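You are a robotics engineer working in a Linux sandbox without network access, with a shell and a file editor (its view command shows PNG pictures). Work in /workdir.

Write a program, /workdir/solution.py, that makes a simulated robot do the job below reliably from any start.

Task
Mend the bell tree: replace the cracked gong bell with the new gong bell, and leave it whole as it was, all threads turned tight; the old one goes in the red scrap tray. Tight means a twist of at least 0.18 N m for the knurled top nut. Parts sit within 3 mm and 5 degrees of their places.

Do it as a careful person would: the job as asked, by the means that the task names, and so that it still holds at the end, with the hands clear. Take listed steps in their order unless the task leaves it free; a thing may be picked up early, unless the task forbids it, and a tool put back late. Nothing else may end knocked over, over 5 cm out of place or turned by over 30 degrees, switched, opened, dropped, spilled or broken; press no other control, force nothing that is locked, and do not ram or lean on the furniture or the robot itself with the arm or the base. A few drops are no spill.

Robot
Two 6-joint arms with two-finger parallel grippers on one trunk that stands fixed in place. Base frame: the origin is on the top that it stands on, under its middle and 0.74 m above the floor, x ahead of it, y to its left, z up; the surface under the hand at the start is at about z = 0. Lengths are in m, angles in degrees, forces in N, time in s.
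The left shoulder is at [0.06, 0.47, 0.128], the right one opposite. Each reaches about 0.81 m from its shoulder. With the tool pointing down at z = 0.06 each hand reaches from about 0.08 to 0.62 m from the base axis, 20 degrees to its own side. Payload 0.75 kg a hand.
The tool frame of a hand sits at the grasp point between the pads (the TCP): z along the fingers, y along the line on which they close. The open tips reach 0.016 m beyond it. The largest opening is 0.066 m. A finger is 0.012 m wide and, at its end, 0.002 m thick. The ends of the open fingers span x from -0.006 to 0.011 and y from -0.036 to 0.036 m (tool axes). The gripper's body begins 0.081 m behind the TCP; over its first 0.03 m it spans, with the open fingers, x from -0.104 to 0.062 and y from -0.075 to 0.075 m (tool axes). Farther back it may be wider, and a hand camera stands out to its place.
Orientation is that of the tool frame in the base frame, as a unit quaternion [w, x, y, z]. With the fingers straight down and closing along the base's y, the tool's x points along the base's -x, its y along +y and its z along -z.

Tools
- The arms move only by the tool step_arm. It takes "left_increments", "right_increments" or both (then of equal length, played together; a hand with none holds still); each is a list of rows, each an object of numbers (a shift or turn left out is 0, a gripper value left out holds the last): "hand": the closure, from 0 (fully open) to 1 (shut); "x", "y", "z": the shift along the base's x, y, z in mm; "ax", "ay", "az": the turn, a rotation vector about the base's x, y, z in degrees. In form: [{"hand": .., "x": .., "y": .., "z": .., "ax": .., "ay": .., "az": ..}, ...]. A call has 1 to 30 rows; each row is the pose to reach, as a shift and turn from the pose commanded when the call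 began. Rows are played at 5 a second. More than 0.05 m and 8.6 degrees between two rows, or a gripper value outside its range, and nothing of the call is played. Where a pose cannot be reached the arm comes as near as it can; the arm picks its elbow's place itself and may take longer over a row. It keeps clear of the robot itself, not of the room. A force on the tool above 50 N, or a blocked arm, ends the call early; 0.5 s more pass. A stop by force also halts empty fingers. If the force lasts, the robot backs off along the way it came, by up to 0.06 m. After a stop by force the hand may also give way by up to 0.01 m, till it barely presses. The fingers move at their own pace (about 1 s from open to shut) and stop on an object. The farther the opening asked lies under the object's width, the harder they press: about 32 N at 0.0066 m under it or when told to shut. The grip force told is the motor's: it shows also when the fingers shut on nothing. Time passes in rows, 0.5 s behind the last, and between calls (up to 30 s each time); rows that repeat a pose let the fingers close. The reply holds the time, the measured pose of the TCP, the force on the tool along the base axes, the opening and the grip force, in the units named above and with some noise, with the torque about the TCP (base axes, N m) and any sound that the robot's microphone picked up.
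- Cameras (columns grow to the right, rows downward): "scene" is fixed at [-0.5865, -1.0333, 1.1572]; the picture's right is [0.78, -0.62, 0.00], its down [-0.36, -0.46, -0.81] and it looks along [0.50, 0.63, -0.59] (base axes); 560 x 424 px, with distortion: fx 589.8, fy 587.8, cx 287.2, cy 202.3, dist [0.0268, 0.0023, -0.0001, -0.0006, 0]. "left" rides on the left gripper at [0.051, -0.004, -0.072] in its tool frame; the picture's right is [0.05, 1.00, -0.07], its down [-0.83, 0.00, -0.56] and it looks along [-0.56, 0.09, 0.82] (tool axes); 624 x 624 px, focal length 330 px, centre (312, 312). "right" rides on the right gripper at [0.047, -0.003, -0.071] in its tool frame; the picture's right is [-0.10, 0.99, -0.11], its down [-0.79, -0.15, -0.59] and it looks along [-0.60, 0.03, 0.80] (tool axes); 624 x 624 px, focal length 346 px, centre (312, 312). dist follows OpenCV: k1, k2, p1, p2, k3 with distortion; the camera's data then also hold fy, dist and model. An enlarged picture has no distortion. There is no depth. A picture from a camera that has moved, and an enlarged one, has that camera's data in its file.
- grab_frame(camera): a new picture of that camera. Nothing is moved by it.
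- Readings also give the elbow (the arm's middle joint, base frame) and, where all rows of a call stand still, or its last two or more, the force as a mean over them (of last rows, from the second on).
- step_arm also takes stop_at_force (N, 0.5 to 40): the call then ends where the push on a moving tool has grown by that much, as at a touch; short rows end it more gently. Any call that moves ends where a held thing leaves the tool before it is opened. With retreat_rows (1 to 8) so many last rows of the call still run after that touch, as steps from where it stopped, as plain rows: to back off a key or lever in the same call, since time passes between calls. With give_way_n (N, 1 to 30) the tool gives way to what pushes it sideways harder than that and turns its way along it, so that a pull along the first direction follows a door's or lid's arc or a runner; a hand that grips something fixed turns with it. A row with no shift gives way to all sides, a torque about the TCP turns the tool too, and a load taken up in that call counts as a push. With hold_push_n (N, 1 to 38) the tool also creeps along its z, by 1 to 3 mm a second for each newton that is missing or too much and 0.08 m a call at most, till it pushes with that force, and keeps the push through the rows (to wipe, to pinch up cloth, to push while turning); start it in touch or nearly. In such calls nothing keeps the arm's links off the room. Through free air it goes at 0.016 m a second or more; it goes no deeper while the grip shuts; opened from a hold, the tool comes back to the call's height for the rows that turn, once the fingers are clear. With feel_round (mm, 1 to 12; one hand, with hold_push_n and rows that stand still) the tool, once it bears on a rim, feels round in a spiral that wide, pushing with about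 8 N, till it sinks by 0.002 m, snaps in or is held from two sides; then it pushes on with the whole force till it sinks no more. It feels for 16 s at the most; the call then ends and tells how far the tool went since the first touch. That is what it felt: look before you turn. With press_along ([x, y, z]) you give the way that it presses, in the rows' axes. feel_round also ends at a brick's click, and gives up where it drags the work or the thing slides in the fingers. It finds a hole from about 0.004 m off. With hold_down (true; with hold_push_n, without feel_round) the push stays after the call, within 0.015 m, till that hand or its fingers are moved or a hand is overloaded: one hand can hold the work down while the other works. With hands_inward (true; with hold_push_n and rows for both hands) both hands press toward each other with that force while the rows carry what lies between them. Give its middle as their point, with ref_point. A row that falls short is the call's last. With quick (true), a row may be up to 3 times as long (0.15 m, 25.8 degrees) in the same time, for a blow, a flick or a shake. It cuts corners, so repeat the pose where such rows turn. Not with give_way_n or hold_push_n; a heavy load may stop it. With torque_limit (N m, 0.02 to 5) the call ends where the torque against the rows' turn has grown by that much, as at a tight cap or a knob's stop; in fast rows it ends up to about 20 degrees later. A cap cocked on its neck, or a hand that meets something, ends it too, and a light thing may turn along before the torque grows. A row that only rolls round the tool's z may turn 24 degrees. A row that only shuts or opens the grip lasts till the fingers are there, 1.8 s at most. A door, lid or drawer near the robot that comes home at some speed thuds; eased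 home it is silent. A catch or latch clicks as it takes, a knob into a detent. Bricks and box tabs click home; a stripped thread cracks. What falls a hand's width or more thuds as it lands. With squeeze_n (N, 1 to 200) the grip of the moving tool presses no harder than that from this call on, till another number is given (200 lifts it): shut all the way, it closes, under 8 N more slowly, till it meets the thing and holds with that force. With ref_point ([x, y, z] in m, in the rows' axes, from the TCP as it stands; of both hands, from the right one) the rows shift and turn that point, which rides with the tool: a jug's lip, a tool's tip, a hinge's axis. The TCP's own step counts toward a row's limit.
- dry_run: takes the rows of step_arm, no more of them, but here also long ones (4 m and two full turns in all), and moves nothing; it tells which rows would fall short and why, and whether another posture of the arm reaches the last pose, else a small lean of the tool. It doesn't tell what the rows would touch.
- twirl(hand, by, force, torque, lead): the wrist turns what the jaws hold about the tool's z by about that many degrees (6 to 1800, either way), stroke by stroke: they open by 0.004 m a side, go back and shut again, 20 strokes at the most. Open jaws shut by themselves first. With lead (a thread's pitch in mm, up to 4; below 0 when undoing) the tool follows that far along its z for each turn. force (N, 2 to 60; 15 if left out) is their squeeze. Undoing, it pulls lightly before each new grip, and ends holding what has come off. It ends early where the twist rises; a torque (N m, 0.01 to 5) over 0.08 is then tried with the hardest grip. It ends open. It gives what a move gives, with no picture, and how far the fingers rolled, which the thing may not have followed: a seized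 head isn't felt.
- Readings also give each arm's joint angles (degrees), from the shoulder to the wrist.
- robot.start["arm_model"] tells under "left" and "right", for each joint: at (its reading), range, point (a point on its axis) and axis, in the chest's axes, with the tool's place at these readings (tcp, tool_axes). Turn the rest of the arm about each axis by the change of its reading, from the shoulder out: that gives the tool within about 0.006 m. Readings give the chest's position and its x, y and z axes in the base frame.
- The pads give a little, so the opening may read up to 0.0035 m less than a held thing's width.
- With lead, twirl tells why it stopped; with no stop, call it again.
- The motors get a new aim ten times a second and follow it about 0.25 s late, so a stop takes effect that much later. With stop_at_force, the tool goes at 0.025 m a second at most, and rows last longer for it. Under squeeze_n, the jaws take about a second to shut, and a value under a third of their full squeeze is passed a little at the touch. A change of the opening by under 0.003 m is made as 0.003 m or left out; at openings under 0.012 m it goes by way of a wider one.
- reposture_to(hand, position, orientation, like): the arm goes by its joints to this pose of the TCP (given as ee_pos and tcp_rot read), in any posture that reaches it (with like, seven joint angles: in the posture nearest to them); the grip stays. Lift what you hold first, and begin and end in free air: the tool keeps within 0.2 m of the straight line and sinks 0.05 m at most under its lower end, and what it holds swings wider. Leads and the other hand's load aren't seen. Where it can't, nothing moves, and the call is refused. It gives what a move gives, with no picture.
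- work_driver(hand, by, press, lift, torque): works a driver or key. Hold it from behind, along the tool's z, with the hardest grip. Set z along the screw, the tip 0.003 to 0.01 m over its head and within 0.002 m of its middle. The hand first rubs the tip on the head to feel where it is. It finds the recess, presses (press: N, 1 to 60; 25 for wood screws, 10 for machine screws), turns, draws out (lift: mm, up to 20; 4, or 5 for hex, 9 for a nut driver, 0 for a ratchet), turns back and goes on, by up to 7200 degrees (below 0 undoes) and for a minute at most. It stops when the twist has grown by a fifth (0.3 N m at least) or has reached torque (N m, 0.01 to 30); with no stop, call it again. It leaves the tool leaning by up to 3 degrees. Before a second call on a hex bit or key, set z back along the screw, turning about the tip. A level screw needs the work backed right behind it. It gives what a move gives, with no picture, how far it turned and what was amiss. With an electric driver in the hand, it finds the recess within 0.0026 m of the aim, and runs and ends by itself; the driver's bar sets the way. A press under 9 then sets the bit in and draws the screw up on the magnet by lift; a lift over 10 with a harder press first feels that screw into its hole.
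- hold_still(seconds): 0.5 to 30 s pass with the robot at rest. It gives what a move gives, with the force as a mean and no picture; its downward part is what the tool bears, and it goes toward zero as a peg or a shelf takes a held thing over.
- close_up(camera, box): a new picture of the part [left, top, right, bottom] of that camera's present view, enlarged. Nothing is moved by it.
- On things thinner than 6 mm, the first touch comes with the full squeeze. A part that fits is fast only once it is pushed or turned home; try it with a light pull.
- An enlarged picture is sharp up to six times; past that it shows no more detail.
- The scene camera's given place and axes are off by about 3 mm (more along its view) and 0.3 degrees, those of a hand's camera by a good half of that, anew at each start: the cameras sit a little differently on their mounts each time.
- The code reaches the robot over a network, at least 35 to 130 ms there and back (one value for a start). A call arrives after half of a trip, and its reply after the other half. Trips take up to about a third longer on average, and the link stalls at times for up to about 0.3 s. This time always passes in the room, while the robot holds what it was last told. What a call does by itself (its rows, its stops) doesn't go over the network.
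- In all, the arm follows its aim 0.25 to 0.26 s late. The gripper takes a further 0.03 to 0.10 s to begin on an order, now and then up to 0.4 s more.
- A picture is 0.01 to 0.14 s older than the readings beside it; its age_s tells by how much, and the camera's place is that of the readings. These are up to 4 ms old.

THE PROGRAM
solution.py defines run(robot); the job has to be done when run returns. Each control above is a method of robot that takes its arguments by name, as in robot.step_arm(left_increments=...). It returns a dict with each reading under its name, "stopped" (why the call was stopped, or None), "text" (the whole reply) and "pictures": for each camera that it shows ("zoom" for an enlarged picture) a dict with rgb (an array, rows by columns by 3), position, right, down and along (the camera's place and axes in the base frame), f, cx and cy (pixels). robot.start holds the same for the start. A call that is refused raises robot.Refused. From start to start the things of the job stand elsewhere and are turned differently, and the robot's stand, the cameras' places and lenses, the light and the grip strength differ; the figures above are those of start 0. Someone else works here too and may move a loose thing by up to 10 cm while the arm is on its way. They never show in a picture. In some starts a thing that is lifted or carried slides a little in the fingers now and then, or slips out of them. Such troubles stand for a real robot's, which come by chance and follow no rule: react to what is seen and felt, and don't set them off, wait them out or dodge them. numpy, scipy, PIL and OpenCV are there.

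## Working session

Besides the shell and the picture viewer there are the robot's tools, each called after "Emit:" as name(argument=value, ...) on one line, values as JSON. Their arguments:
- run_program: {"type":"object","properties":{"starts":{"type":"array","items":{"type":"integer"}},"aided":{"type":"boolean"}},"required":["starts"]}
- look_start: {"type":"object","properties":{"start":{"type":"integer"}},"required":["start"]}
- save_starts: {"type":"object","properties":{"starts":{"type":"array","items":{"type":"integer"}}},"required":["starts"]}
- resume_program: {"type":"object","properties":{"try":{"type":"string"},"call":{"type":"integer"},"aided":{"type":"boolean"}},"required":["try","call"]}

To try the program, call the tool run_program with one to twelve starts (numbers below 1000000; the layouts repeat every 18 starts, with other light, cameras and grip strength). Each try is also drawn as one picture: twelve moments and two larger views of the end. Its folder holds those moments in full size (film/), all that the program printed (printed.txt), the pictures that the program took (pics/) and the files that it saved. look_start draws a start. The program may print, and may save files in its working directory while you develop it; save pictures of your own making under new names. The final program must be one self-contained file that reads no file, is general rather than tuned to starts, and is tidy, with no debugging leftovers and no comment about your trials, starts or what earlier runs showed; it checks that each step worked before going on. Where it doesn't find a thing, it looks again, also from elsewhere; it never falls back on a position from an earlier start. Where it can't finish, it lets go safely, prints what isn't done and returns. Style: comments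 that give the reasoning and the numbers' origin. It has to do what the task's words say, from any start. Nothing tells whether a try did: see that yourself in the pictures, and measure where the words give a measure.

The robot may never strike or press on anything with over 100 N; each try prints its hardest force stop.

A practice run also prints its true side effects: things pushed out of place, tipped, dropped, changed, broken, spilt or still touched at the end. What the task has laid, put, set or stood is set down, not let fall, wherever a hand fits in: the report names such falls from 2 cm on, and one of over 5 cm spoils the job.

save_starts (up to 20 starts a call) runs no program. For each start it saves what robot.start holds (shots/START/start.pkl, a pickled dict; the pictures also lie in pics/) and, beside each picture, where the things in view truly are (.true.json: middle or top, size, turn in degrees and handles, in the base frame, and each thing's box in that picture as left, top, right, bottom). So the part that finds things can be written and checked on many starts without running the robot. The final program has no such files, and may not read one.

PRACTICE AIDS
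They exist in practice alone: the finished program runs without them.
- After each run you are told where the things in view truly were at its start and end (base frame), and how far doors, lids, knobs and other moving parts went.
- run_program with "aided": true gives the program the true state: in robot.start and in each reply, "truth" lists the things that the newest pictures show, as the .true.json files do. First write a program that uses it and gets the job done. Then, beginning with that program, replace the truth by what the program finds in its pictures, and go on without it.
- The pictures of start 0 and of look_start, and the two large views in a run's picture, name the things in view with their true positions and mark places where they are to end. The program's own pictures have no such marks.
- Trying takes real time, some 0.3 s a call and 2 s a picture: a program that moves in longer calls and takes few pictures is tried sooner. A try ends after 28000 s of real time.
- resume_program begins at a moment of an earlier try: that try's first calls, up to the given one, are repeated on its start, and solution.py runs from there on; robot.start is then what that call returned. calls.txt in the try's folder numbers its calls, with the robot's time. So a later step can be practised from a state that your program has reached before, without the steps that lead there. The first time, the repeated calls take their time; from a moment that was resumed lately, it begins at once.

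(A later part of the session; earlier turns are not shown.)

```bash
cd /workdir && python3 -c "
import json,pickle
for s in range(18):
    print('---',s)
    seen={}
    for c in ['scene','right','left']:
        t=json.load(open(f'shots/{s}/pics/000_{c}.true.json'))
        if isinstance(t,dict): t=t.get('things',t)
        for o in t:
            seen.setdefault(o['name'],o)
    d=pickle.load(open(f'shots/{s}/start.pkl','rb'))
    print(d['left_ee_pos'],d['right_ee_pos'],d['pictures']['scene']['position'])
    for n,o in seen.items(): print('  ',{k:v for k,v in o.items() if k!='box'})
"
```

```text
--- 0
[0.3004, 0.4695, 0.3242] [0.2818, -0.2132, 0.3257] [-0.5865 -1.0333  1.1572]
   {'name': 'bell tree foot', 'centre': [0.26, -0.071, 0.094], 'size': [0.124, 0.124, 0.188], 'yaw': -91.0, 'tilt': 0, 'foot_top_z': [0.0, 0.188]}
   {'name': 'largest gong bell', 'centre': [0.26, -0.071, 0.054], 'size': [0.105, 0.105, 0.033], 'yaw': -91.0, 'tilt': 0, 'foot_top_z': [0.037, 0.071]}
   {'name': 'large gong bell', 'centre': [0.26, -0.071, 0.081], 'size': [0.094, 0.094, 0.033], 'yaw': -91.0, 'tilt': 0, 'foot_top_z': [0.064, 0.097]}
   {'name': 'new gong bell', 'centre': [0.273, -0.287, 0.023], 'size': [0.082, 0.082, 0.033], 'yaw': -91.0, 'tilt': 0, 'foot_top_z': [0.006, 0.04]}
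   {'name': 'small gong bell', 'centre': [0.26, -0.071, 0.134], 'size': [0.071, 0.071, 0.033], 'yaw': -91.0, 'tilt': 0, 'foot_top_z': [0.117, 0.151]}
   {'name': 'smallest gong bell', 'centre': [0.26, -0.071, 0.161], 'size': [0.059, 0.059, 0.033], 'yaw': -91.0, 'tilt': 0, 'foot_top_z': [0.144, 0.177]}
   {'name': 'knurled top nut', 'centre': [0.26, -0.071, 0.197], 'size': [0.025, 0.025, 0.038], 'yaw': -91.0, 'tilt': 0, 'foot_top_z': [0.177, 0.216]}
   {'name': 'cracked gong bell', 'centre': [0.26, -0.071, 0.107], 'size': [0.082, 0.082, 0.033], 'yaw': -91.0, 'tilt': 0, 'foot_top_z': [0.091, 0.124]}
   {'name': 'red scrap tray', 'top': [0.247, 0.12, 0.006], 'size': [0.159, 0.159], 'yaw': -108.0}
   {'name': 'spares tray', 'centre': [0.239, -0.302, 0.008], 'size': [0.174, 0.174, 0.017], 'yaw': -98.0, 'tilt': 0, 'foot_top_z': [0.0, 0.017]}
   {'name': 'leaflet', 'centre': [0.581, -0.012, 0.132], 'size': [0.42, 0.193, 0.265], 'yaw': -94.0, 'tilt': 0, 'foot_top_z': [0.0, 0.265]}
--- 1
[0.3, 0.4698, 0.3244] [0.2971, -0.1898, 0.3217] [-0.2995  0.5668  0.7787]
   {'name': 'bell tree foot', 'centre': [0.294, -0.103, 0.088], 'size': [0.126, 0.126, 0.19], 'yaw': -100.0, 'tilt': 0, 'foot_top_z': [-0.007, 0.183]}
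   {'name': 'largest gong bell', 'centre': [0.294, -0.103, 0.048], 'size': [0.106, 0.106, 0.034], 'yaw': -100.0, 'tilt': 0, 'foot_top_z': [0.031, 0.065]}
   {'name': 'large gong bell', 'centre': [0.294, -0.103, 0.075], 'size': [0.095, 0.095, 0.034], 'yaw': -100.0, 'tilt': 0, 'foot_top_z': [0.058, 0.092]}
   {'name': 'new gong bell', 'centre': [0.272, -0.318, 0.016], 'size': [0.083, 0.083, 0.034], 'yaw': -100.0, 'tilt': 0, 'foot_top_z': [-0.001, 0.033]}
   {'name': 'small gong bell', 'centre': [0.294, -0.103, 0.129], 'size': [0.072, 0.072, 0.034], 'yaw': -100.0, 'tilt': 0, 'foot_top_z': [0.112, 0.146]}
   {'name': 'smallest gong bell', 'centre': [0.294, -0.103, 0.156], 'size': [0.06, 0.06, 0.034], 'yaw': -100.0, 'tilt': 0, 'foot_top_z': [0.139, 0.173]}
   {'name': 'knurled top nut', 'centre': [0.294, -0.103, 0.192], 'size': [0.025, 0.025, 0.039], 'yaw': -100.0, 'tilt': 0, 'foot_top_z': [0.173, 0.212]}
   {'name': 'cracked gong bell', 'centre': [0.294, -0.103, 0.102], 'size': [0.083, 0.083, 0.034], 'yaw': -100.0, 'tilt': 0, 'foot_top_z': [0.085, 0.119]}
   {'name': 'red scrap tray', 'top': [0.246, 0.115, -0.001], 'size': [0.15, 0.15], 'yaw': -89.0}
   {'name': 'spares tray', 'centre': [0.257, -0.314, 0.001], 'size': [0.163, 0.163, 0.015], 'yaw': -101.0, 'tilt': 0, 'foot_top_z': [-0.007, 0.008]}
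   {'name': 'leaflet', 'centre': [0.583, -0.148, 0.126], 'size': [0.42, 0.193, 0.265], 'yaw': -87.0, 'tilt': 0, 'foot_top_z': [-0.007, 0.259]}
--- 2
[0.3097, 0.1702, 0.3206] [0.2784, -0.077, 0.3202] [-0.0081 -0.0507  1.0601]
   {'name': 'bell tree foot', 'centre': [0.274, 0.007, 0.086], 'size': [0.127, 0.127, 0.192], 'yaw': -89.0, 'tilt': 0, 'foot_top_z': [-0.01, 0.182]}
   {'name': 'largest gong bell', 'centre': [0.274, 0.007, 0.045], 'size': [0.108, 0.108, 0.034], 'yaw': -89.0, 'tilt': 0, 'foot_top_z': [0.028, 0.063]}
   {'name': 'large gong bell', 'centre': [0.274, 0.007, 0.073], 'size': [0.096, 0.096, 0.034], 'yaw': -89.0, 'tilt': 0, 'foot_top_z': [0.056, 0.09]}
   {'name': 'new gong bell', 'centre': [0.291, -0.208, 0.013], 'size': [0.084, 0.084, 0.034], 'yaw': -89.0, 'tilt': 0, 'foot_top_z': [-0.004, 0.031]}
   {'name': 'small gong bell', 'centre': [0.274, 0.007, 0.128], 'size': [0.072, 0.072, 0.034], 'yaw': -89.0, 'tilt': 0, 'foot_top_z': [0.11, 0.145]}
   {'name': 'smallest gong bell', 'centre': [0.274, 0.007, 0.155], 'size': [0.061, 0.061, 0.034], 'yaw': -89.0, 'tilt': 0, 'foot_top_z': [0.138, 0.172]}
   {'name': 'knurled top nut', 'centre': [0.274, 0.007, 0.192], 'size': [0.025, 0.025, 0.039], 'yaw': -89.0, 'tilt': 0, 'foot_top_z': [0.172, 0.211]}
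   {'name': 'cracked gong bell', 'centre': [0.274, 0.007, 0.1], 'size': [0.084, 0.084, 0.034], 'yaw': -89.0, 'tilt': 0, 'foot_top_z': [0.083, 0.117]}
   {'name': 'red scrap tray', 'top': [0.258, 0.199, -0.004], 'size': [0.154, 0.154], 'yaw': -107.0}
   {'name': 'spares tray', 'centre': [0.275, -0.215, -0.002], 'size': [0.168, 0.168, 0.016], 'yaw': -103.0, 'tilt': 0, 'foot_top_z': [-0.01, 0.007]}
   {'name': 'leaflet', 'centre': [0.571, -0.09, 0.123], 'size': [0.42, 0.193, 0.265], 'yaw': -74.0, 'tilt': 0, 'foot_top_z': [-0.01, 0.256]}
--- 3
[0.2983, 0.2937, 0.3499] [0.3005, -0.4698, 0.3245] [-0.6016 -0.7546  0.8614]
   {'name': 'bell tree foot', 'centre': [0.322, 0.093, 0.092], 'size': [0.13, 0.13, 0.196], 'yaw': -108.0, 'tilt': 0, 'foot_top_z': [-0.006, 0.19]}
   {'name': 'largest gong bell', 'centre': [0.322, 0.093, 0.05], 'size': [0.11, 0.11, 0.035], 'yaw': -108.0, 'tilt': 0, 'foot_top_z': [0.032, 0.067]}
   {'name': 'large gong bell', 'centre': [0.322, 0.093, 0.078], 'size': [0.098, 0.098, 0.035], 'yaw': -108.0, 'tilt': 0, 'foot_top_z': [0.06, 0.095]}
   {'name': 'new gong bell', 'centre': [0.271, -0.116, 0.017], 'size': [0.086, 0.086, 0.035], 'yaw': -108.0, 'tilt': 0, 'foot_top_z': [0.0, 0.035]}
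   {'name': 'small gong bell', 'centre': [0.322, 0.093, 0.134], 'size': [0.074, 0.074, 0.035], 'yaw': -108.0, 'tilt': 0, 'foot_top_z': [0.116, 0.151]}
   {'name': 'smallest gong bell', 'centre': [0.322, 0.093, 0.162], 'size': [0.062, 0.062, 0.035], 'yaw': -108.0, 'tilt': 0, 'foot_top_z': [0.144, 0.179]}
   {'name': 'knurled top nut', 'centre': [0.322, 0.093, 0.199], 'size': [0.026, 0.026, 0.04], 'yaw': -108.0, 'tilt': 0, 'foot_top_z': [0.179, 0.219]}
   {'name': 'cracked gong bell', 'centre': [0.322, 0.093, 0.106], 'size': [0.086, 0.086, 0.035], 'yaw': -108.0, 'tilt': 0, 'foot_top_z': [0.088, 0.123]}
   {'name': 'red scrap tray', 'top': [0.288, 0.315, 0.0], 'size': [0.146, 0.146], 'yaw': -94.0}
   {'name': 'yellow t-shirt', 'centre': [0.512, -0.469, 0.029], 'corners': [[0.395, -0.52, 0.005], [0.461, -0.566, 0.02], [0.61, -0.396, 0.001], [0.56, -0.367, 0.001]], 'top_z': 0.108, 'own_corners': [[0.506, -0.39, -0.001], [0.515, -0.462, -0.001], [0.415, -0.521, -0.002], [0.588, -0.413, -0.002]], 'lies_open': 0.2, 'neck': [0.491, -0.553, 0.002]}
   {'name': 'clothes basket', 'centre': [0.503, -0.467, 0.031], 'size': [0.271, 0.206, 0.075], 'yaw': -179.0, 'tilt': 0, 'foot_top_z': [-0.006, 0.069]}
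--- 4
[0.3007, 0.4707, 0.3243] [0.3075, -0.1721, 0.3244] [-0.138   0.6049  0.8636]
   {'name': 'bell tree foot', 'centre': [0.257, -0.076, 0.093], 'size': [0.123, 0.123, 0.186], 'yaw': -89.0, 'tilt': 0, 'foot_top_z': [0.0, 0.186]}
   {'name': 'largest gong bell', 'centre': [0.257, -0.076, 0.053], 'size': [0.104, 0.104, 0.033], 'yaw': -89.0, 'tilt': 0, 'foot_top_z': [0.037, 0.07]}
   {'name': 'large gong bell', 'centre': [0.257, -0.076, 0.08], 'size': [0.093, 0.093, 0.033], 'yaw': -89.0, 'tilt': 0, 'foot_top_z': [0.063, 0.097]}
   {'name': 'new gong bell', 'centre': [0.277, -0.291, 0.022], 'size': [0.082, 0.082, 0.033], 'yaw': -89.0, 'tilt': 0, 'foot_top_z': [0.006, 0.039]}
   {'name': 'small gong bell', 'centre': [0.257, -0.076, 0.133], 'size': [0.07, 0.07, 0.033], 'yaw': -89.0, 'tilt': 0, 'foot_top_z': [0.117, 0.15]}
   {'name': 'smallest gong bell', 'centre': [0.257, -0.076, 0.16], 'size': [0.059, 0.059, 0.033], 'yaw': -89.0, 'tilt': 0, 'foot_top_z': [0.143, 0.176]}
   {'name': 'knurled top nut', 'centre': [0.257, -0.076, 0.195], 'size': [0.025, 0.025, 0.038], 'yaw': -89.0, 'tilt': 0, 'foot_top_z': [0.176, 0.214]}
   {'name': 'cracked gong bell', 'centre': [0.257, -0.076, 0.107], 'size': [0.082, 0.082, 0.033], 'yaw': -89.0, 'tilt': 0, 'foot_top_z': [0.09, 0.123]}
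   {'name': 'red scrap tray', 'top': [0.277, 0.144, 0.006], 'size': [0.164, 0.164], 'yaw': -95.0}
   {'name': 'leaflet', 'centre': [0.563, -0.12, 0.132], 'size': [0.42, 0.193, 0.265], 'yaw': -93.0, 'tilt': 0, 'foot_top_z': [0.0, 0.265]}
   {'name': 'spares tray', 'centre': [0.262, -0.333, 0.008], 'size': [0.179, 0.179, 0.016], 'yaw': -89.0, 'tilt': 0, 'foot_top_z': [0.0, 0.016]}
--- 5
[0.2793, 0.073, 0.3115] [0.2509, -0.1431, 0.3392] [-0.1789 -0.3882  0.8302]
   {'name': 'bell tree foot', 'centre': [0.266, -0.062, 0.083], 'size': [0.12, 0.12, 0.182], 'yaw': -88.0, 'tilt': 0, 'foot_top_z': [-0.007, 0.174]}
   {'name': 'largest gong bell', 'centre': [0.266, -0.062, 0.045], 'size': [0.102, 0.102, 0.032], 'yaw': -88.0, 'tilt': 0, 'foot_top_z': [0.029, 0.061]}
   {'name': 'large gong bell', 'centre': [0.266, -0.062, 0.071], 'size': [0.091, 0.091, 0.032], 'yaw': -88.0, 'tilt': 0, 'foot_top_z': [0.054, 0.087]}
   {'name': 'new gong bell', 'centre': [0.289, -0.277, 0.015], 'size': [0.079, 0.079, 0.032], 'yaw': -88.0, 'tilt': 0, 'foot_top_z': [-0.001, 0.031]}
   {'name': 'small gong bell', 'centre': [0.266, -0.062, 0.122], 'size': [0.068, 0.068, 0.032], 'yaw': -88.0, 'tilt': 0, 'foot_top_z': [0.106, 0.138]}
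   {'name': 'smallest gong bell', 'centre': [0.266, -0.062, 0.148], 'size': [0.057, 0.057, 0.032], 'yaw': -88.0, 'tilt': 0, 'foot_top_z': [0.132, 0.164]}
   {'name': 'knurled top nut', 'centre': [0.266, -0.062, 0.183], 'size': [0.024, 0.024, 0.037], 'yaw': -88.0, 'tilt': 0, 'foot_top_z': [0.164, 0.201]}
   {'name': 'cracked gong bell', 'centre': [0.266, -0.062, 0.096], 'size': [0.079, 0.079, 0.032], 'yaw': -88.0, 'tilt': 0, 'foot_top_z': [0.08, 0.113]}
   {'name': 'red scrap tray', 'top': [0.284, 0.151, -0.001], 'size': [0.146, 0.146], 'yaw': -121.0}
   {'name': 'spares tray', 'centre': [0.284, -0.263, 0.001], 'size': [0.159, 0.159, 0.017], 'yaw': -88.0, 'tilt': 0, 'foot_top_z': [-0.007, 0.009]}
   {'name': 'leaflet', 'centre': [0.54, -0.042, 0.125], 'size': [0.42, 0.193, 0.265], 'yaw': -102.0, 'tilt': 0, 'foot_top_z': [-0.007, 0.258]}
--- 6
[0.2759, 0.0856, 0.3246] [0.2629, -0.1189, 0.3245] [ 0.0021 -0.827   0.3615]
   {'name': 'bell tree foot', 'centre': [0.256, -0.055, 0.092], 'size': [0.125, 0.125, 0.189], 'yaw': -81.0, 'tilt': 0, 'foot_top_z': [-0.002, 0.187]}
   {'name': 'largest gong bell', 'centre': [0.256, -0.055, 0.052], 'size': [0.106, 0.106, 0.034], 'yaw': -81.0, 'tilt': 0, 'foot_top_z': [0.035, 0.069]}
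   {'name': 'large gong bell', 'centre': [0.256, -0.055, 0.079], 'size': [0.094, 0.094, 0.034], 'yaw': -81.0, 'tilt': 0, 'foot_top_z': [0.062, 0.096]}
   {'name': 'new gong bell', 'centre': [0.306, -0.264, 0.02], 'size': [0.083, 0.083, 0.034], 'yaw': -81.0, 'tilt': 0, 'foot_top_z': [0.003, 0.037]}
   {'name': 'small gong bell', 'centre': [0.256, -0.055, 0.133], 'size': [0.071, 0.071, 0.034], 'yaw': -81.0, 'tilt': 0, 'foot_top_z': [0.116, 0.15]}
   {'name': 'smallest gong bell', 'centre': [0.256, -0.055, 0.16], 'size': [0.06, 0.06, 0.034], 'yaw': -81.0, 'tilt': 0, 'foot_top_z': [0.143, 0.177]}
   {'name': 'knurled top nut', 'centre': [0.256, -0.055, 0.196], 'size': [0.025, 0.025, 0.038], 'yaw': -81.0, 'tilt': 0, 'foot_top_z': [0.177, 0.215]}
   {'name': 'cracked gong bell', 'centre': [0.256, -0.055, 0.106], 'size': [0.083, 0.083, 0.034], 'yaw': -81.0, 'tilt': 0, 'foot_top_z': [0.089, 0.123]}
   {'name': 'red scrap tray', 'top': [0.257, 0.164, 0.003], 'size': [0.159, 0.159], 'yaw': -94.0}
   {'name': 'spares tray', 'centre': [0.287, -0.298, 0.005], 'size': [0.173, 0.173, 0.015], 'yaw': -79.0, 'tilt': 0, 'foot_top_z': [-0.002, 0.013]}
   {'name': 'leaflet', 'centre': [0.547, -0.165, 0.13], 'size': [0.42, 0.193, 0.265], 'yaw': -96.0, 'tilt': 0, 'foot_top_z': [-0.002, 0.263]}
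--- 7
[0.3007, 0.4693, 0.3248] [0.2892, -0.2038, 0.3112] [-0.4042  0.5578  0.7073]
   {'name': 'bell tree foot', 'centre': [0.246, -0.093, 0.082], 'size': [0.12, 0.12, 0.182], 'yaw': -97.0, 'tilt': 0, 'foot_top_z': [-0.009, 0.173]}
   {'name': 'largest gong bell', 'centre': [0.246, -0.093, 0.043], 'size': [0.102, 0.102, 0.032], 'yaw': -97.0, 'tilt': 0, 'foot_top_z': [0.027, 0.059]}
   {'name': 'large gong bell', 'centre': [0.246, -0.093, 0.069], 'size': [0.091, 0.091, 0.032], 'yaw': -97.0, 'tilt': 0, 'foot_top_z': [0.053, 0.085]}
   {'name': 'new gong bell', 'centre': [0.237, -0.308, 0.013], 'size': [0.08, 0.08, 0.032], 'yaw': -97.0, 'tilt': 0, 'foot_top_z': [-0.003, 0.029]}
   {'name': 'small gong bell', 'centre': [0.246, -0.093, 0.121], 'size': [0.068, 0.068, 0.032], 'yaw': -97.0, 'tilt': 0, 'foot_top_z': [0.105, 0.137]}
   {'name': 'smallest gong bell', 'centre': [0.246, -0.093, 0.147], 'size': [0.057, 0.057, 0.032], 'yaw': -97.0, 'tilt': 0, 'foot_top_z': [0.13, 0.163]}
   {'name': 'knurled top nut', 'centre': [0.246, -0.093, 0.181], 'size': [0.024, 0.024, 0.037], 'yaw': -97.0, 'tilt': 0, 'foot_top_z': [0.163, 0.2]}
   {'name': 'cracked gong bell', 'centre': [0.246, -0.093, 0.095], 'size': [0.08, 0.08, 0.032], 'yaw': -97.0, 'tilt': 0, 'foot_top_z': [0.079, 0.111]}
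   {'name': 'red scrap tray', 'top': [0.209, 0.156, -0.003], 'size': [0.157, 0.157], 'yaw': -82.0}
   {'name': 'leaflet', 'centre': [0.526, -0.124, 0.123], 'size': [0.42, 0.193, 0.265], 'yaw': -76.0, 'tilt': 0, 'foot_top_z': [-0.009, 0.256]}
   {'name': 'spares tray', 'centre': [0.256, -0.34, -0.001], 'size': [0.171, 0.171, 0.016], 'yaw': -91.0, 'tilt': 0, 'foot_top_z': [-0.009, 0.006]}
--- 8
[0.2599, 0.1273, 0.3344] [0.3008, -0.4697, 0.3303] [-0.7456 -0.6152  0.8431]
   {'name': 'bell tree foot', 'centre': [0.224, -0.003, 0.098], 'size': [0.13, 0.13, 0.197], 'yaw': -108.0, 'tilt': 0, 'foot_top_z': [-0.001, 0.196]}
   {'name': 'largest gong bell', 'centre': [0.224, -0.003, 0.056], 'size': [0.11, 0.11, 0.035], 'yaw': -108.0, 'tilt': 0, 'foot_top_z': [0.038, 0.073]}
   {'name': 'large gong bell', 'centre': [0.224, -0.003, 0.084], 'size': [0.098, 0.098, 0.035], 'yaw': -108.0, 'tilt': 0, 'foot_top_z': [0.066, 0.102]}
   {'name': 'new gong bell', 'centre': [0.17, -0.212, 0.023], 'size': [0.086, 0.086, 0.035], 'yaw': -108.0, 'tilt': 0, 'foot_top_z': [0.005, 0.04]}
   {'name': 'small gong bell', 'centre': [0.224, -0.003, 0.14], 'size': [0.074, 0.074, 0.035], 'yaw': -108.0, 'tilt': 0, 'foot_top_z': [0.123, 0.158]}
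   {'name': 'smallest gong bell', 'centre': [0.224, -0.003, 0.168], 'size': [0.062, 0.062, 0.035], 'yaw': -108.0, 'tilt': 0, 'foot_top_z': [0.151, 0.186]}
   {'name': 'knurled top nut', 'centre': [0.224, -0.003, 0.206], 'size': [0.026, 0.026, 0.04], 'yaw': -108.0, 'tilt': 0, 'foot_top_z': [0.186, 0.226]}
   {'name': 'cracked gong bell', 'centre': [0.224, -0.003, 0.112], 'size': [0.086, 0.086, 0.035], 'yaw': -108.0, 'tilt': 0, 'foot_top_z': [0.095, 0.13]}
   {'name': 'red scrap tray', 'top': [0.291, 0.212, 0.005], 'size': [0.164, 0.164], 'yaw': -107.0}
< truncated lines 116-121 >
...569  0.5559  0.5559]
   {'name': 'bell tree foot', 'centre': [0.288, -0.081, 0.093], 'size': [0.126, 0.126, 0.19], 'yaw': -91.0, 'tilt': 0, 'foot_top_z': [-0.002, 0.188]}
   {'name': 'largest gong bell', 'centre': [0.288, -0.081, 0.052], 'size': [0.106, 0.106, 0.034], 'yaw': -91.0, 'tilt': 0, 'foot_top_z': [0.035, 0.069]}
   {'name': 'large gong bell', 'centre': [0.288, -0.081, 0.079], 'size': [0.095, 0.095, 0.034], 'yaw': -91.0, 'tilt': 0, 'foot_top_z': [0.062, 0.096]}
   {'name': 'new gong bell', 'centre': [0.3, -0.296, 0.021], 'size': [0.083, 0.083, 0.034], 'yaw': -91.0, 'tilt': 0, 'foot_top_z': [0.004, 0.038]}
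   {'name': 'small gong bell', 'centre': [0.288, -0.081, 0.133], 'size': [0.072, 0.072, 0.034], 'yaw': -91.0, 'tilt': 0, 'foot_top_z': [0.117, 0.15]}
   {'name': 'smallest gong bell', 'centre': [0.288, -0.081, 0.16], 'size': [0.06, 0.06, 0.034], 'yaw': -91.0, 'tilt': 0, 'foot_top_z': [0.144, 0.177]}
   {'name': 'knurled top nut', 'centre': [0.288, -0.081, 0.197], 'size': [0.025, 0.025, 0.039], 'yaw': -91.0, 'tilt': 0, 'foot_top_z': [0.177, 0.216]}
   {'name': 'cracked gong bell', 'centre': [0.288, -0.081, 0.106], 'size': [0.083, 0.083, 0.034], 'yaw': -91.0, 'tilt': 0, 'foot_top_z': [0.089, 0.123]}
   {'name': 'red scrap tray', 'top': [0.239, 0.189, 0.004], 'size': [0.145, 0.145], 'yaw': -87.0}
   {'name': 'spares tray', 'centre': [0.34, -0.298, 0.006], 'size': [0.157, 0.157, 0.017], 'yaw': -53.0, 'tilt': 0, 'foot_top_z': [-0.002, 0.014]}
   {'name': 'leaflet', 'centre': [0.554, -0.076, 0.13], 'size': [0.42, 0.193, 0.265], 'yaw': -81.0, 'tilt': 0, 'foot_top_z': [-0.002, 0.263]}
--- 10
[0.3006, 0.4698, 0.3256] [0.3079, -0.1732, 0.329] [0.0034 0.9722 1.0742]
   {'name': 'bell tree foot', 'centre': [0.236, -0.08, 0.094], 'size': [0.129, 0.129, 0.195], 'yaw': -100.0, 'tilt': 0, 'foot_top_z': [-0.004, 0.191]}
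   {'name': 'largest gong bell', 'centre': [0.236, -0.08, 0.052], 'size': [0.109, 0.109, 0.035], 'yaw': -100.0, 'tilt': 0, 'foot_top_z': [0.035, 0.07]}
   {'name': 'large gong bell', 'centre': [0.236, -0.08, 0.08], 'size': [0.097, 0.097, 0.035], 'yaw': -100.0, 'tilt': 0, 'foot_top_z': [0.063, 0.097]}
   {'name': 'new gong bell', 'centre': [0.215, -0.295, 0.02], 'size': [0.085, 0.085, 0.035], 'yaw': -100.0, 'tilt': 0, 'foot_top_z': [0.002, 0.037]}
   {'name': 'small gong bell', 'centre': [0.236, -0.08, 0.136], 'size': [0.074, 0.074, 0.035], 'yaw': -100.0, 'tilt': 0, 'foot_top_z': [0.118, 0.153]}
   {'name': 'smallest gong bell', 'centre': [0.236, -0.08, 0.163], 'size': [0.062, 0.062, 0.035], 'yaw': -100.0, 'tilt': 0, 'foot_top_z': [0.146, 0.181]}
   {'name': 'knurled top nut', 'centre': [0.236, -0.08, 0.201], 'size': [0.026, 0.026, 0.04], 'yaw': -100.0, 'tilt': 0, 'foot_top_z': [0.181, 0.22]}
   {'name': 'cracked gong bell', 'centre': [0.236, -0.08, 0.108], 'size': [0.085, 0.085, 0.035], 'yaw': -100.0, 'tilt': 0, 'foot_top_z': [0.09, 0.125]}
   {'name': 'red scrap tray', 'top': [0.304, 0.206, 0.002], 'size': [0.169, 0.169], 'yaw': -138.0}
   {'name': 'spares tray', 'centre': [0.182, -0.264, 0.004], 'size': [0.184, 0.184, 0.017], 'yaw': -113.0, 'tilt': 0, 'foot_top_z': [-0.004, 0.013]}
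   {'name': 'leaflet', 'centre': [0.573, 0.0, 0.129], 'size': [0.42, 0.193, 0.265], 'yaw': -108.0, 'tilt': 0, 'foot_top_z': [-0.004, 0.261]}
--- 11
[0.2594, 0.1264, 0.3207] [0.2723, -0.095, 0.3202] [-0.3937  0.3471  0.6935]
   {'name': 'bell tree foot', 'centre': [0.289, -0.009, 0.09], 'size': [0.123, 0.123, 0.186], 'yaw': -99.0, 'tilt': 0, 'foot_top_z': [-0.003, 0.183]}
   {'name': 'largest gong bell', 'centre': [0.289, -0.009, 0.051], 'size': [0.104, 0.104, 0.033], 'yaw': -99.0, 'tilt': 0, 'foot_top_z': [0.034, 0.067]}
   {'name': 'large gong bell', 'centre': [0.289, -0.009, 0.077], 'size': [0.093, 0.093, 0.033], 'yaw': -99.0, 'tilt': 0, 'foot_top_z': [0.061, 0.094]}
   {'name': 'new gong bell', 'centre': [0.271, -0.223, 0.02], 'size': [0.081, 0.081, 0.033], 'yaw': -99.0, 'tilt': 0, 'foot_top_z': [0.004, 0.037]}
   {'name': 'small gong bell', 'centre': [0.289, -0.009, 0.13], 'size': [0.07, 0.07, 0.033], 'yaw': -99.0, 'tilt': 0, 'foot_top_z': [0.114, 0.147]}
   {'name': 'smallest gong bell', 'centre': [0.289, -0.009, 0.157], 'size': [0.059, 0.059, 0.033], 'yaw': -99.0, 'tilt': 0, 'foot_top_z': [0.14, 0.173]}
   {'name': 'knurled top nut', 'centre': [0.289, -0.009, 0.192], 'size': [0.025, 0.025, 0.038], 'yaw': -99.0, 'tilt': 0, 'foot_top_z': [0.173, 0.211]}
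   {'name': 'cracked gong bell', 'centre': [0.289, -0.009, 0.104], 'size': [0.081, 0.081, 0.033], 'yaw': -99.0, 'tilt': 0, 'foot_top_z': [0.087, 0.12]}
   {'name': 'red scrap tray', 'top': [0.226, 0.178, 0.004], 'size': [0.165, 0.165], 'yaw': -87.0}
   {'name': 'spares tray', 'centre': [0.307, -0.238, 0.006], 'size': [0.18, 0.18, 0.017], 'yaw': -87.0, 'tilt': 0, 'foot_top_z': [-0.003, 0.014]}
   {'name': 'leaflet', 'centre': [0.542, -0.067, 0.13], 'size': [0.42, 0.193, 0.265], 'yaw': -73.0, 'tilt': 0, 'foot_top_z': [-0.003, 0.263]}
--- 12
[0.2602, 0.1253, 0.3152] [0.272, -0.0972, 0.3149] [-0.2107  0.8016  0.9768]
   {'name': 'bell tree foot', 'centre': [0.295, -0.047, 0.085], 'size': [0.123, 0.123, 0.185], 'yaw': -108.0, 'tilt': 0, 'foot_top_z': [-0.008, 0.177]}
   {'name': 'largest gong bell', 'centre': [0.295, -0.047, 0.045], 'size': [0.104, 0.104, 0.033], 'yaw': -108.0, 'tilt': 0, 'foot_top_z': [0.029, 0.062]}
   {'name': 'large gong bell', 'centre': [0.295, -0.047, 0.072], 'size': [0.092, 0.092, 0.033], 'yaw': -108.0, 'tilt': 0, 'foot_top_z': [0.055, 0.088]}
   {'name': 'new gong bell', 'centre': [0.243, -0.256, 0.014], 'size': [0.081, 0.081, 0.033], 'yaw': -108.0, 'tilt': 0, 'foot_top_z': [-0.002, 0.031]}
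   {'name': 'small gong bell', 'centre': [0.295, -0.047, 0.124], 'size': [0.07, 0.07, 0.033], 'yaw': -108.0, 'tilt': 0, 'foot_top_z': [0.108, 0.141]}
   {'name': 'smallest gong bell', 'centre': [0.295, -0.047, 0.151], 'size': [0.059, 0.059, 0.033], 'yaw': -108.0, 'tilt': 0, 'foot_top_z': [0.134, 0.167]}
   {'name': 'knurled top nut', 'centre': [0.295, -0.047, 0.186], 'size': [0.025, 0.025, 0.038], 'yaw': -108.0, 'tilt': 0, 'foot_top_z': [0.167, 0.205]}
   {'name': 'cracked gong bell', 'centre': [0.295, -0.047, 0.098], 'size': [0.081, 0.081, 0.033], 'yaw': -108.0, 'tilt': 0, 'foot_top_z': [0.082, 0.115]}
   {'name': 'red scrap tray', 'top': [0.321, 0.195, -0.002], 'size': [0.167, 0.167], 'yaw': -108.0}
   {'name': 'spares tray', 'centre': [0.212, -0.274, 0.0], 'size': [0.183, 0.183, 0.015], 'yaw': -90.0, 'tilt': 0, 'foot_top_z': [-0.008, 0.007]}
   {'name': 'leaflet', 'centre': [0.578, 0.102, 0.125], 'size': [0.42, 0.193, 0.265], 'yaw': -93.0, 'tilt': 0, 'foot_top_z': [-0.008, 0.257]}
--- 13
[0.3006, 0.4704, 0.3257] [0.2558, -0.1335, 0.3316] [-0.1634  0.6465  0.8254]
   {'name': 'bell tree foot', 'centre': [0.272, -0.091, 0.096], 'size': [0.128, 0.128, 0.194], 'yaw': -91.0, 'tilt': 0, 'foot_top_z': [0.0, 0.193]}
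   {'name': 'largest gong bell', 'centre': [0.272, -0.091, 0.055], 'size': [0.108, 0.108, 0.034], 'yaw': -91.0, 'tilt': 0, 'foot_top_z': [0.038, 0.073]}
   {'name': 'large gong bell', 'centre': [0.272, -0.091, 0.083], 'size': [0.097, 0.097, 0.034], 'yaw': -91.0, 'tilt': 0, 'foot_top_z': [0.066, 0.1]}
   {'name': 'new gong bell', 'centre': [0.283, -0.307, 0.023], 'size': [0.085, 0.085, 0.034], 'yaw': -91.0, 'tilt': 0, 'foot_top_z': [0.005, 0.04]}
   {'name': 'small gong bell', 'centre': [0.272, -0.091, 0.138], 'size': [0.073, 0.073, 0.034], 'yaw': -91.0, 'tilt': 0, 'foot_top_z': [0.121, 0.155]}
   {'name': 'smallest gong bell', 'centre': [0.272, -0.091, 0.166], 'size': [0.061, 0.061, 0.034], 'yaw': -91.0, 'tilt': 0, 'foot_top_z': [0.148, 0.183]}
   {'name': 'knurled top nut', 'centre': [0.272, -0.091, 0.203], 'size': [0.026, 0.026, 0.039], 'yaw': -91.0, 'tilt': 0, 'foot_top_z': [0.183, 0.222]}
   {'name': 'cracked gong bell', 'centre': [0.272, -0.091, 0.111], 'size': [0.085, 0.085, 0.034], 'yaw': -91.0, 'tilt': 0, 'foot_top_z': [0.093, 0.128]}
   {'name': 'red scrap tray', 'top': [0.261, 0.167, 0.005], 'size': [0.157, 0.157], 'yaw': -96.0}
   {'name': 'leaflet', 'centre': [0.539, -0.129, 0.132], 'size': [0.42, 0.193, 0.265], 'yaw': -87.0, 'tilt': 0, 'foot_top_z': [0.0, 0.265]}
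   {'name': 'spares tray', 'centre': [0.271, -0.306, 0.007], 'size': [0.171, 0.171, 0.015], 'yaw': -91.0, 'tilt': 0, 'foot_top_z': [0.0, 0.015]}
--- 14
[0.2642, 0.1179, 0.3232] [0.259, -0.1276, 0.3235] [-0.2812  0.522   0.6579]
   {'name': 'bell tree foot', 'centre': [0.249, -0.046, 0.092], 'size': [0.123, 0.123, 0.186], 'yaw': -115.0, 'tilt': 0, 'foot_top_z': [-0.001, 0.185]}
   {'name': 'largest gong bell', 'centre': [0.249, -0.046, 0.053], 'size': [0.104, 0.104, 0.033], 'yaw': -115.0, 'tilt': 0, 'foot_top_z': [0.036, 0.069]}
   {'name': 'large gong bell', 'centre': [0.249, -0.046, 0.079], 'size': [0.093, 0.093, 0.033], 'yaw': -115.0, 'tilt': 0, 'foot_top_z': [0.063, 0.096]}
   {'name': 'new gong bell', 'centre': [0.17, -0.247, 0.022], 'size': [0.081, 0.081, 0.033], 'yaw': -115.0, 'tilt': 0, 'foot_top_z': [0.005, 0.039]}
   {'name': 'small gong bell', 'centre': [0.249, -0.046, 0.132], 'size': [0.07, 0.07, 0.033], 'yaw': -115.0, 'tilt': 0, 'foot_top_z': [0.116, 0.149]}
   {'name': 'smallest gong bell', 'centre': [0.249, -0.046, 0.159], 'size': [0.059, 0.059, 0.033], 'yaw': -115.0, 'tilt': 0, 'foot_top_z': [0.142, 0.175]}
   {'name': 'knurled top nut', 'centre': [0.249, -0.046, 0.194], 'size': [0.025, 0.025, 0.038], 'yaw': -115.0, 'tilt': 0, 'foot_top_z': [0.175, 0.213]}
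   {'name': 'cracked gong bell', 'centre': [0.249, -0.046, 0.106], 'size': [0.081, 0.081, 0.033], 'yaw': -115.0, 'tilt': 0, 'foot_top_z': [0.089, 0.122]}
   {'name': 'red scrap tray', 'top': [0.226, 0.178, 0.005], 'size': [0.168, 0.168], 'yaw': -102.0}
   {'name': 'leaflet', 'centre': [0.504, -0.008, 0.132], 'size': [0.42, 0.193, 0.265], 'yaw': -91.0, 'tilt': 0, 'foot_top_z': [-0.001, 0.265]}
   {'name': 'spares tray', 'centre': [0.179, -0.296, 0.007], 'size': [0.183, 0.183, 0.016], 'yaw': -109.0, 'tilt': 0, 'foot_top_z': [-0.001, 0.015]}
--- 15
[0.3, 0.4707, 0.3248] [0.2722, -0.226, 0.3154] [-0.1567  0.6537  0.8247]
   {'name': 'bell tree foot', 'centre': [0.253, -0.103, 0.086], 'size': [0.121, 0.121, 0.183], 'yaw': -130.0, 'tilt': 0, 'foot_top_z': [-0.006, 0.177]}
   {'name': 'largest gong bell', 'centre': [0.253, -0.103, 0.047], 'size': [0.102, 0.102, 0.033], 'yaw': -130.0, 'tilt': 0, 'foot_top_z': [0.031, 0.063]}
   {'name': 'large gong bell', 'centre': [0.253, -0.103, 0.073], 'size': [0.091, 0.091, 0.033], 'yaw': -130.0, 'tilt': 0, 'foot_top_z': [0.057, 0.089]}
   {'name': 'new gong bell', 'centre': [0.289, -0.297, 0.017], 'size': [0.08, 0.08, 0.033], 'yaw': -95.0, 'tilt': 0, 'foot_top_z': [0.0, 0.033]}
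   {'name': 'small gong bell', 'centre': [0.253, -0.103, 0.125], 'size': [0.069, 0.069, 0.033], 'yaw': -130.0, 'tilt': 0, 'foot_top_z': [0.109, 0.141]}
   {'name': 'smallest gong bell', 'centre': [0.253, -0.103, 0.151], 'size': [0.058, 0.058, 0.033], 'yaw': -130.0, 'tilt': 0, 'foot_top_z': [0.135, 0.167]}
   {'name': 'knurled top nut', 'centre': [0.253, -0.103, 0.186], 'size': [0.024, 0.024, 0.037], 'yaw': -130.0, 'tilt': 0, 'foot_top_z': [0.167, 0.204]}
   {'name': 'cracked gong bell', 'centre': [0.253, -0.103, 0.099], 'size': [0.08, 0.08, 0.033], 'yaw': -130.0, 'tilt': 0, 'foot_top_z': [0.083, 0.115]}
   {'name': 'spares tray', 'centre': [0.273, -0.328, 0.002], 'size': [0.167, 0.167, 0.016], 'yaw': -101.0, 'tilt': 0, 'foot_top_z': [-0.006, 0.01]}
   {'name': 'leaflet', 'centre': [0.602, -0.169, 0.127], 'size': [0.42, 0.193, 0.265], 'yaw': -93.0, 'tilt': 0, 'foot_top_z': [-0.006, 0.26]}
--- 16
[0.2623, 0.1206, 0.3254] [0.2664, -0.1091, 0.325] [0.015  0.1599 1.0631]
   {'name': 'bell tree foot', 'centre': [0.285, -0.023, 0.09], 'size': [0.128, 0.128, 0.194], 'yaw': -97.0, 'tilt': 0, 'foot_top_z': [-0.007, 0.187]}
   {'name': 'largest gong bell', 'centre': [0.285, -0.023, 0.049], 'size': [0.109, 0.109, 0.035], 'yaw': -97.0, 'tilt': 0, 'foot_top_z': [0.032, 0.066]}
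   {'name': 'large gong bell', 'centre': [0.285, -0.023, 0.077], 'size': [0.097, 0.097, 0.035], 'yaw': -97.0, 'tilt': 0, 'foot_top_z': [0.059, 0.094]}
   {'name': 'new gong bell', 'centre': [0.272, -0.238, 0.016], 'size': [0.085, 0.085, 0.035], 'yaw': -97.0, 'tilt': 0, 'foot_top_z': [-0.001, 0.034]}
   {'name': 'small gong bell', 'centre': [0.285, -0.023, 0.132], 'size': [0.073, 0.073, 0.035], 'yaw': -97.0, 'tilt': 0, 'foot_top_z': [0.115, 0.149]}
   {'name': 'smallest gong bell', 'centre': [0.285, -0.023, 0.159], 'size': [0.061, 0.061, 0.035], 'yaw': -97.0, 'tilt': 0, 'foot_top_z': [0.142, 0.177]}
   {'name': 'knurled top nut', 'centre': [0.285, -0.023, 0.197], 'size': [0.026, 0.026, 0.04], 'yaw': -97.0, 'tilt': 0, 'foot_top_z': [0.177, 0.216]}
   {'name': 'cracked gong bell', 'centre': [0.285, -0.023, 0.104], 'size': [0.085, 0.085, 0.035], 'yaw': -97.0, 'tilt': 0, 'foot_top_z': [0.087, 0.121]}
   {'name': 'red scrap tray', 'top': [0.319, 0.201, -0.001], 'size': [0.155, 0.155], 'yaw': -140.0}
   {'name': 'spares tray', 'centre': [0.246, -0.264, 0.001], 'size': [0.168, 0.168, 0.016], 'yaw': -69.0, 'tilt': 0, 'foot_top_z': [-0.007, 0.009]}
   {'name': 'leaflet', 'centre': [0.576, -0.176, 0.126], 'size': [0.42, 0.193, 0.265], 'yaw': -95.0, 'tilt': 0, 'foot_top_z': [-0.007, 0.258]}
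--- 17
[0.2635, 0.1189, 0.3158] [0.271, -0.098, 0.3153] [-1.3715 -0.9887  1.2174]
   {'name': 'bell tree foot', 'centre': [0.224, -0.044, 0.085], 'size': [0.124, 0.124, 0.187], 'yaw': -103.0, 'tilt': 0, 'foot_top_z': [-0.009, 0.178]}
   {'name': 'largest gong bell', 'centre': [0.224, -0.044, 0.045], 'size': [0.104, 0.104, 0.033], 'yaw': -103.0, 'tilt': 0, 'foot_top_z': [0.028, 0.062]}
   {'name': 'large gong bell', 'centre': [0.224, -0.044, 0.072], 'size': [0.093, 0.093, 0.033], 'yaw': -103.0, 'tilt': 0, 'foot_top_z': [0.055, 0.088]}
   {'name': 'new gong bell', 'centre': [0.19, -0.257, 0.014], 'size': [0.082, 0.082, 0.033], 'yaw': -103.0, 'tilt': 0, 'foot_top_z': [-0.003, 0.031]}
   {'name': 'small gong bell', 'centre': [0.224, -0.044, 0.125], 'size': [0.07, 0.07, 0.033], 'yaw': -103.0, 'tilt': 0, 'foot_top_z': [0.108, 0.141]}
   {'name': 'smallest gong bell', 'centre': [0.224, -0.044, 0.151], 'size': [0.059, 0.059, 0.033], 'yaw': -103.0, 'tilt': 0, 'foot_top_z': [0.135, 0.168]}
   {'name': 'knurled top nut', 'centre': [0.224, -0.044, 0.187], 'size': [0.025, 0.025, 0.038], 'yaw': -103.0, 'tilt': 0, 'foot_top_z': [0.168, 0.206]}
   {'name': 'cracked gong bell', 'centre': [0.224, -0.044, 0.098], 'size': [0.082, 0.082, 0.033], 'yaw': -103.0, 'tilt': 0, 'foot_top_z': [0.082, 0.115]}
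   {'name': 'red scrap tray', 'top': [0.202, 0.225, -0.003], 'size': [0.147, 0.147], 'yaw': -121.0}
   {'name': 'leaflet', 'centre': [0.481, -0.062, 0.124], 'size': [0.42, 0.193, 0.265], 'yaw': -105.0, 'tilt': 0, 'foot_top_z': [-0.009, 0.257]}
   {'name': 'spares tray', 'centre': [0.21, -0.251, -0.001], 'size': [0.16, 0.16, 0.016], 'yaw': -99.0, 'tilt': 0, 'foot_top_z': [-0.009, 0.007]}
```

```bash
cd /workdir && mkdir -p dev && cat > dev/mont.py <<'E'
import sys, numpy as np
from PIL import Image, ImageDraw
def mont(files, cols, out, scale=1.0, labels=None):
    ims=[Image.open(f).convert('RGB') if isinstance(f,str) else Image.fromarray(f) for f in files]
    w=int(max(i.width for i in ims)*scale); h=int(max(i.height for i in ims)*scale)
    rows=(len(ims)+cols-1)//cols
    M=Image.new('RGB',(w*cols,h*rows))
    for k,i in enumerate(ims):
        s=min(w/i.width,h/i.height)
        i=i.resize((int(i.width*s),int(i.height*s)),Image.LANCZOS)
        ImageDraw.Draw(i).text((3,3),str(labels[k] if labels else (files[k][-32:] if isinstance(files[k],str) else k)),fill=(255,255,0))
        M.paste(i,((k%cols)*w,(k//cols)*h))
    M.save(out)
if __name__=='__main__':
    mont(sys.argv[4:],int(sys.argv[2]),sys.argv[1],float(sys.argv[3]))
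E
python3 dev/mont.py /tmp/m1.png 3 1.0 shots/{0,1,2,3,4,5,6,7,8}/pics/000_scene.png; python3 dev/mont.py /tmp/m2.png 3 1.0 shots/{9,10,11,12,13,14,15,16,17}/pics/000_scene.png
```

```text
(no output)
```

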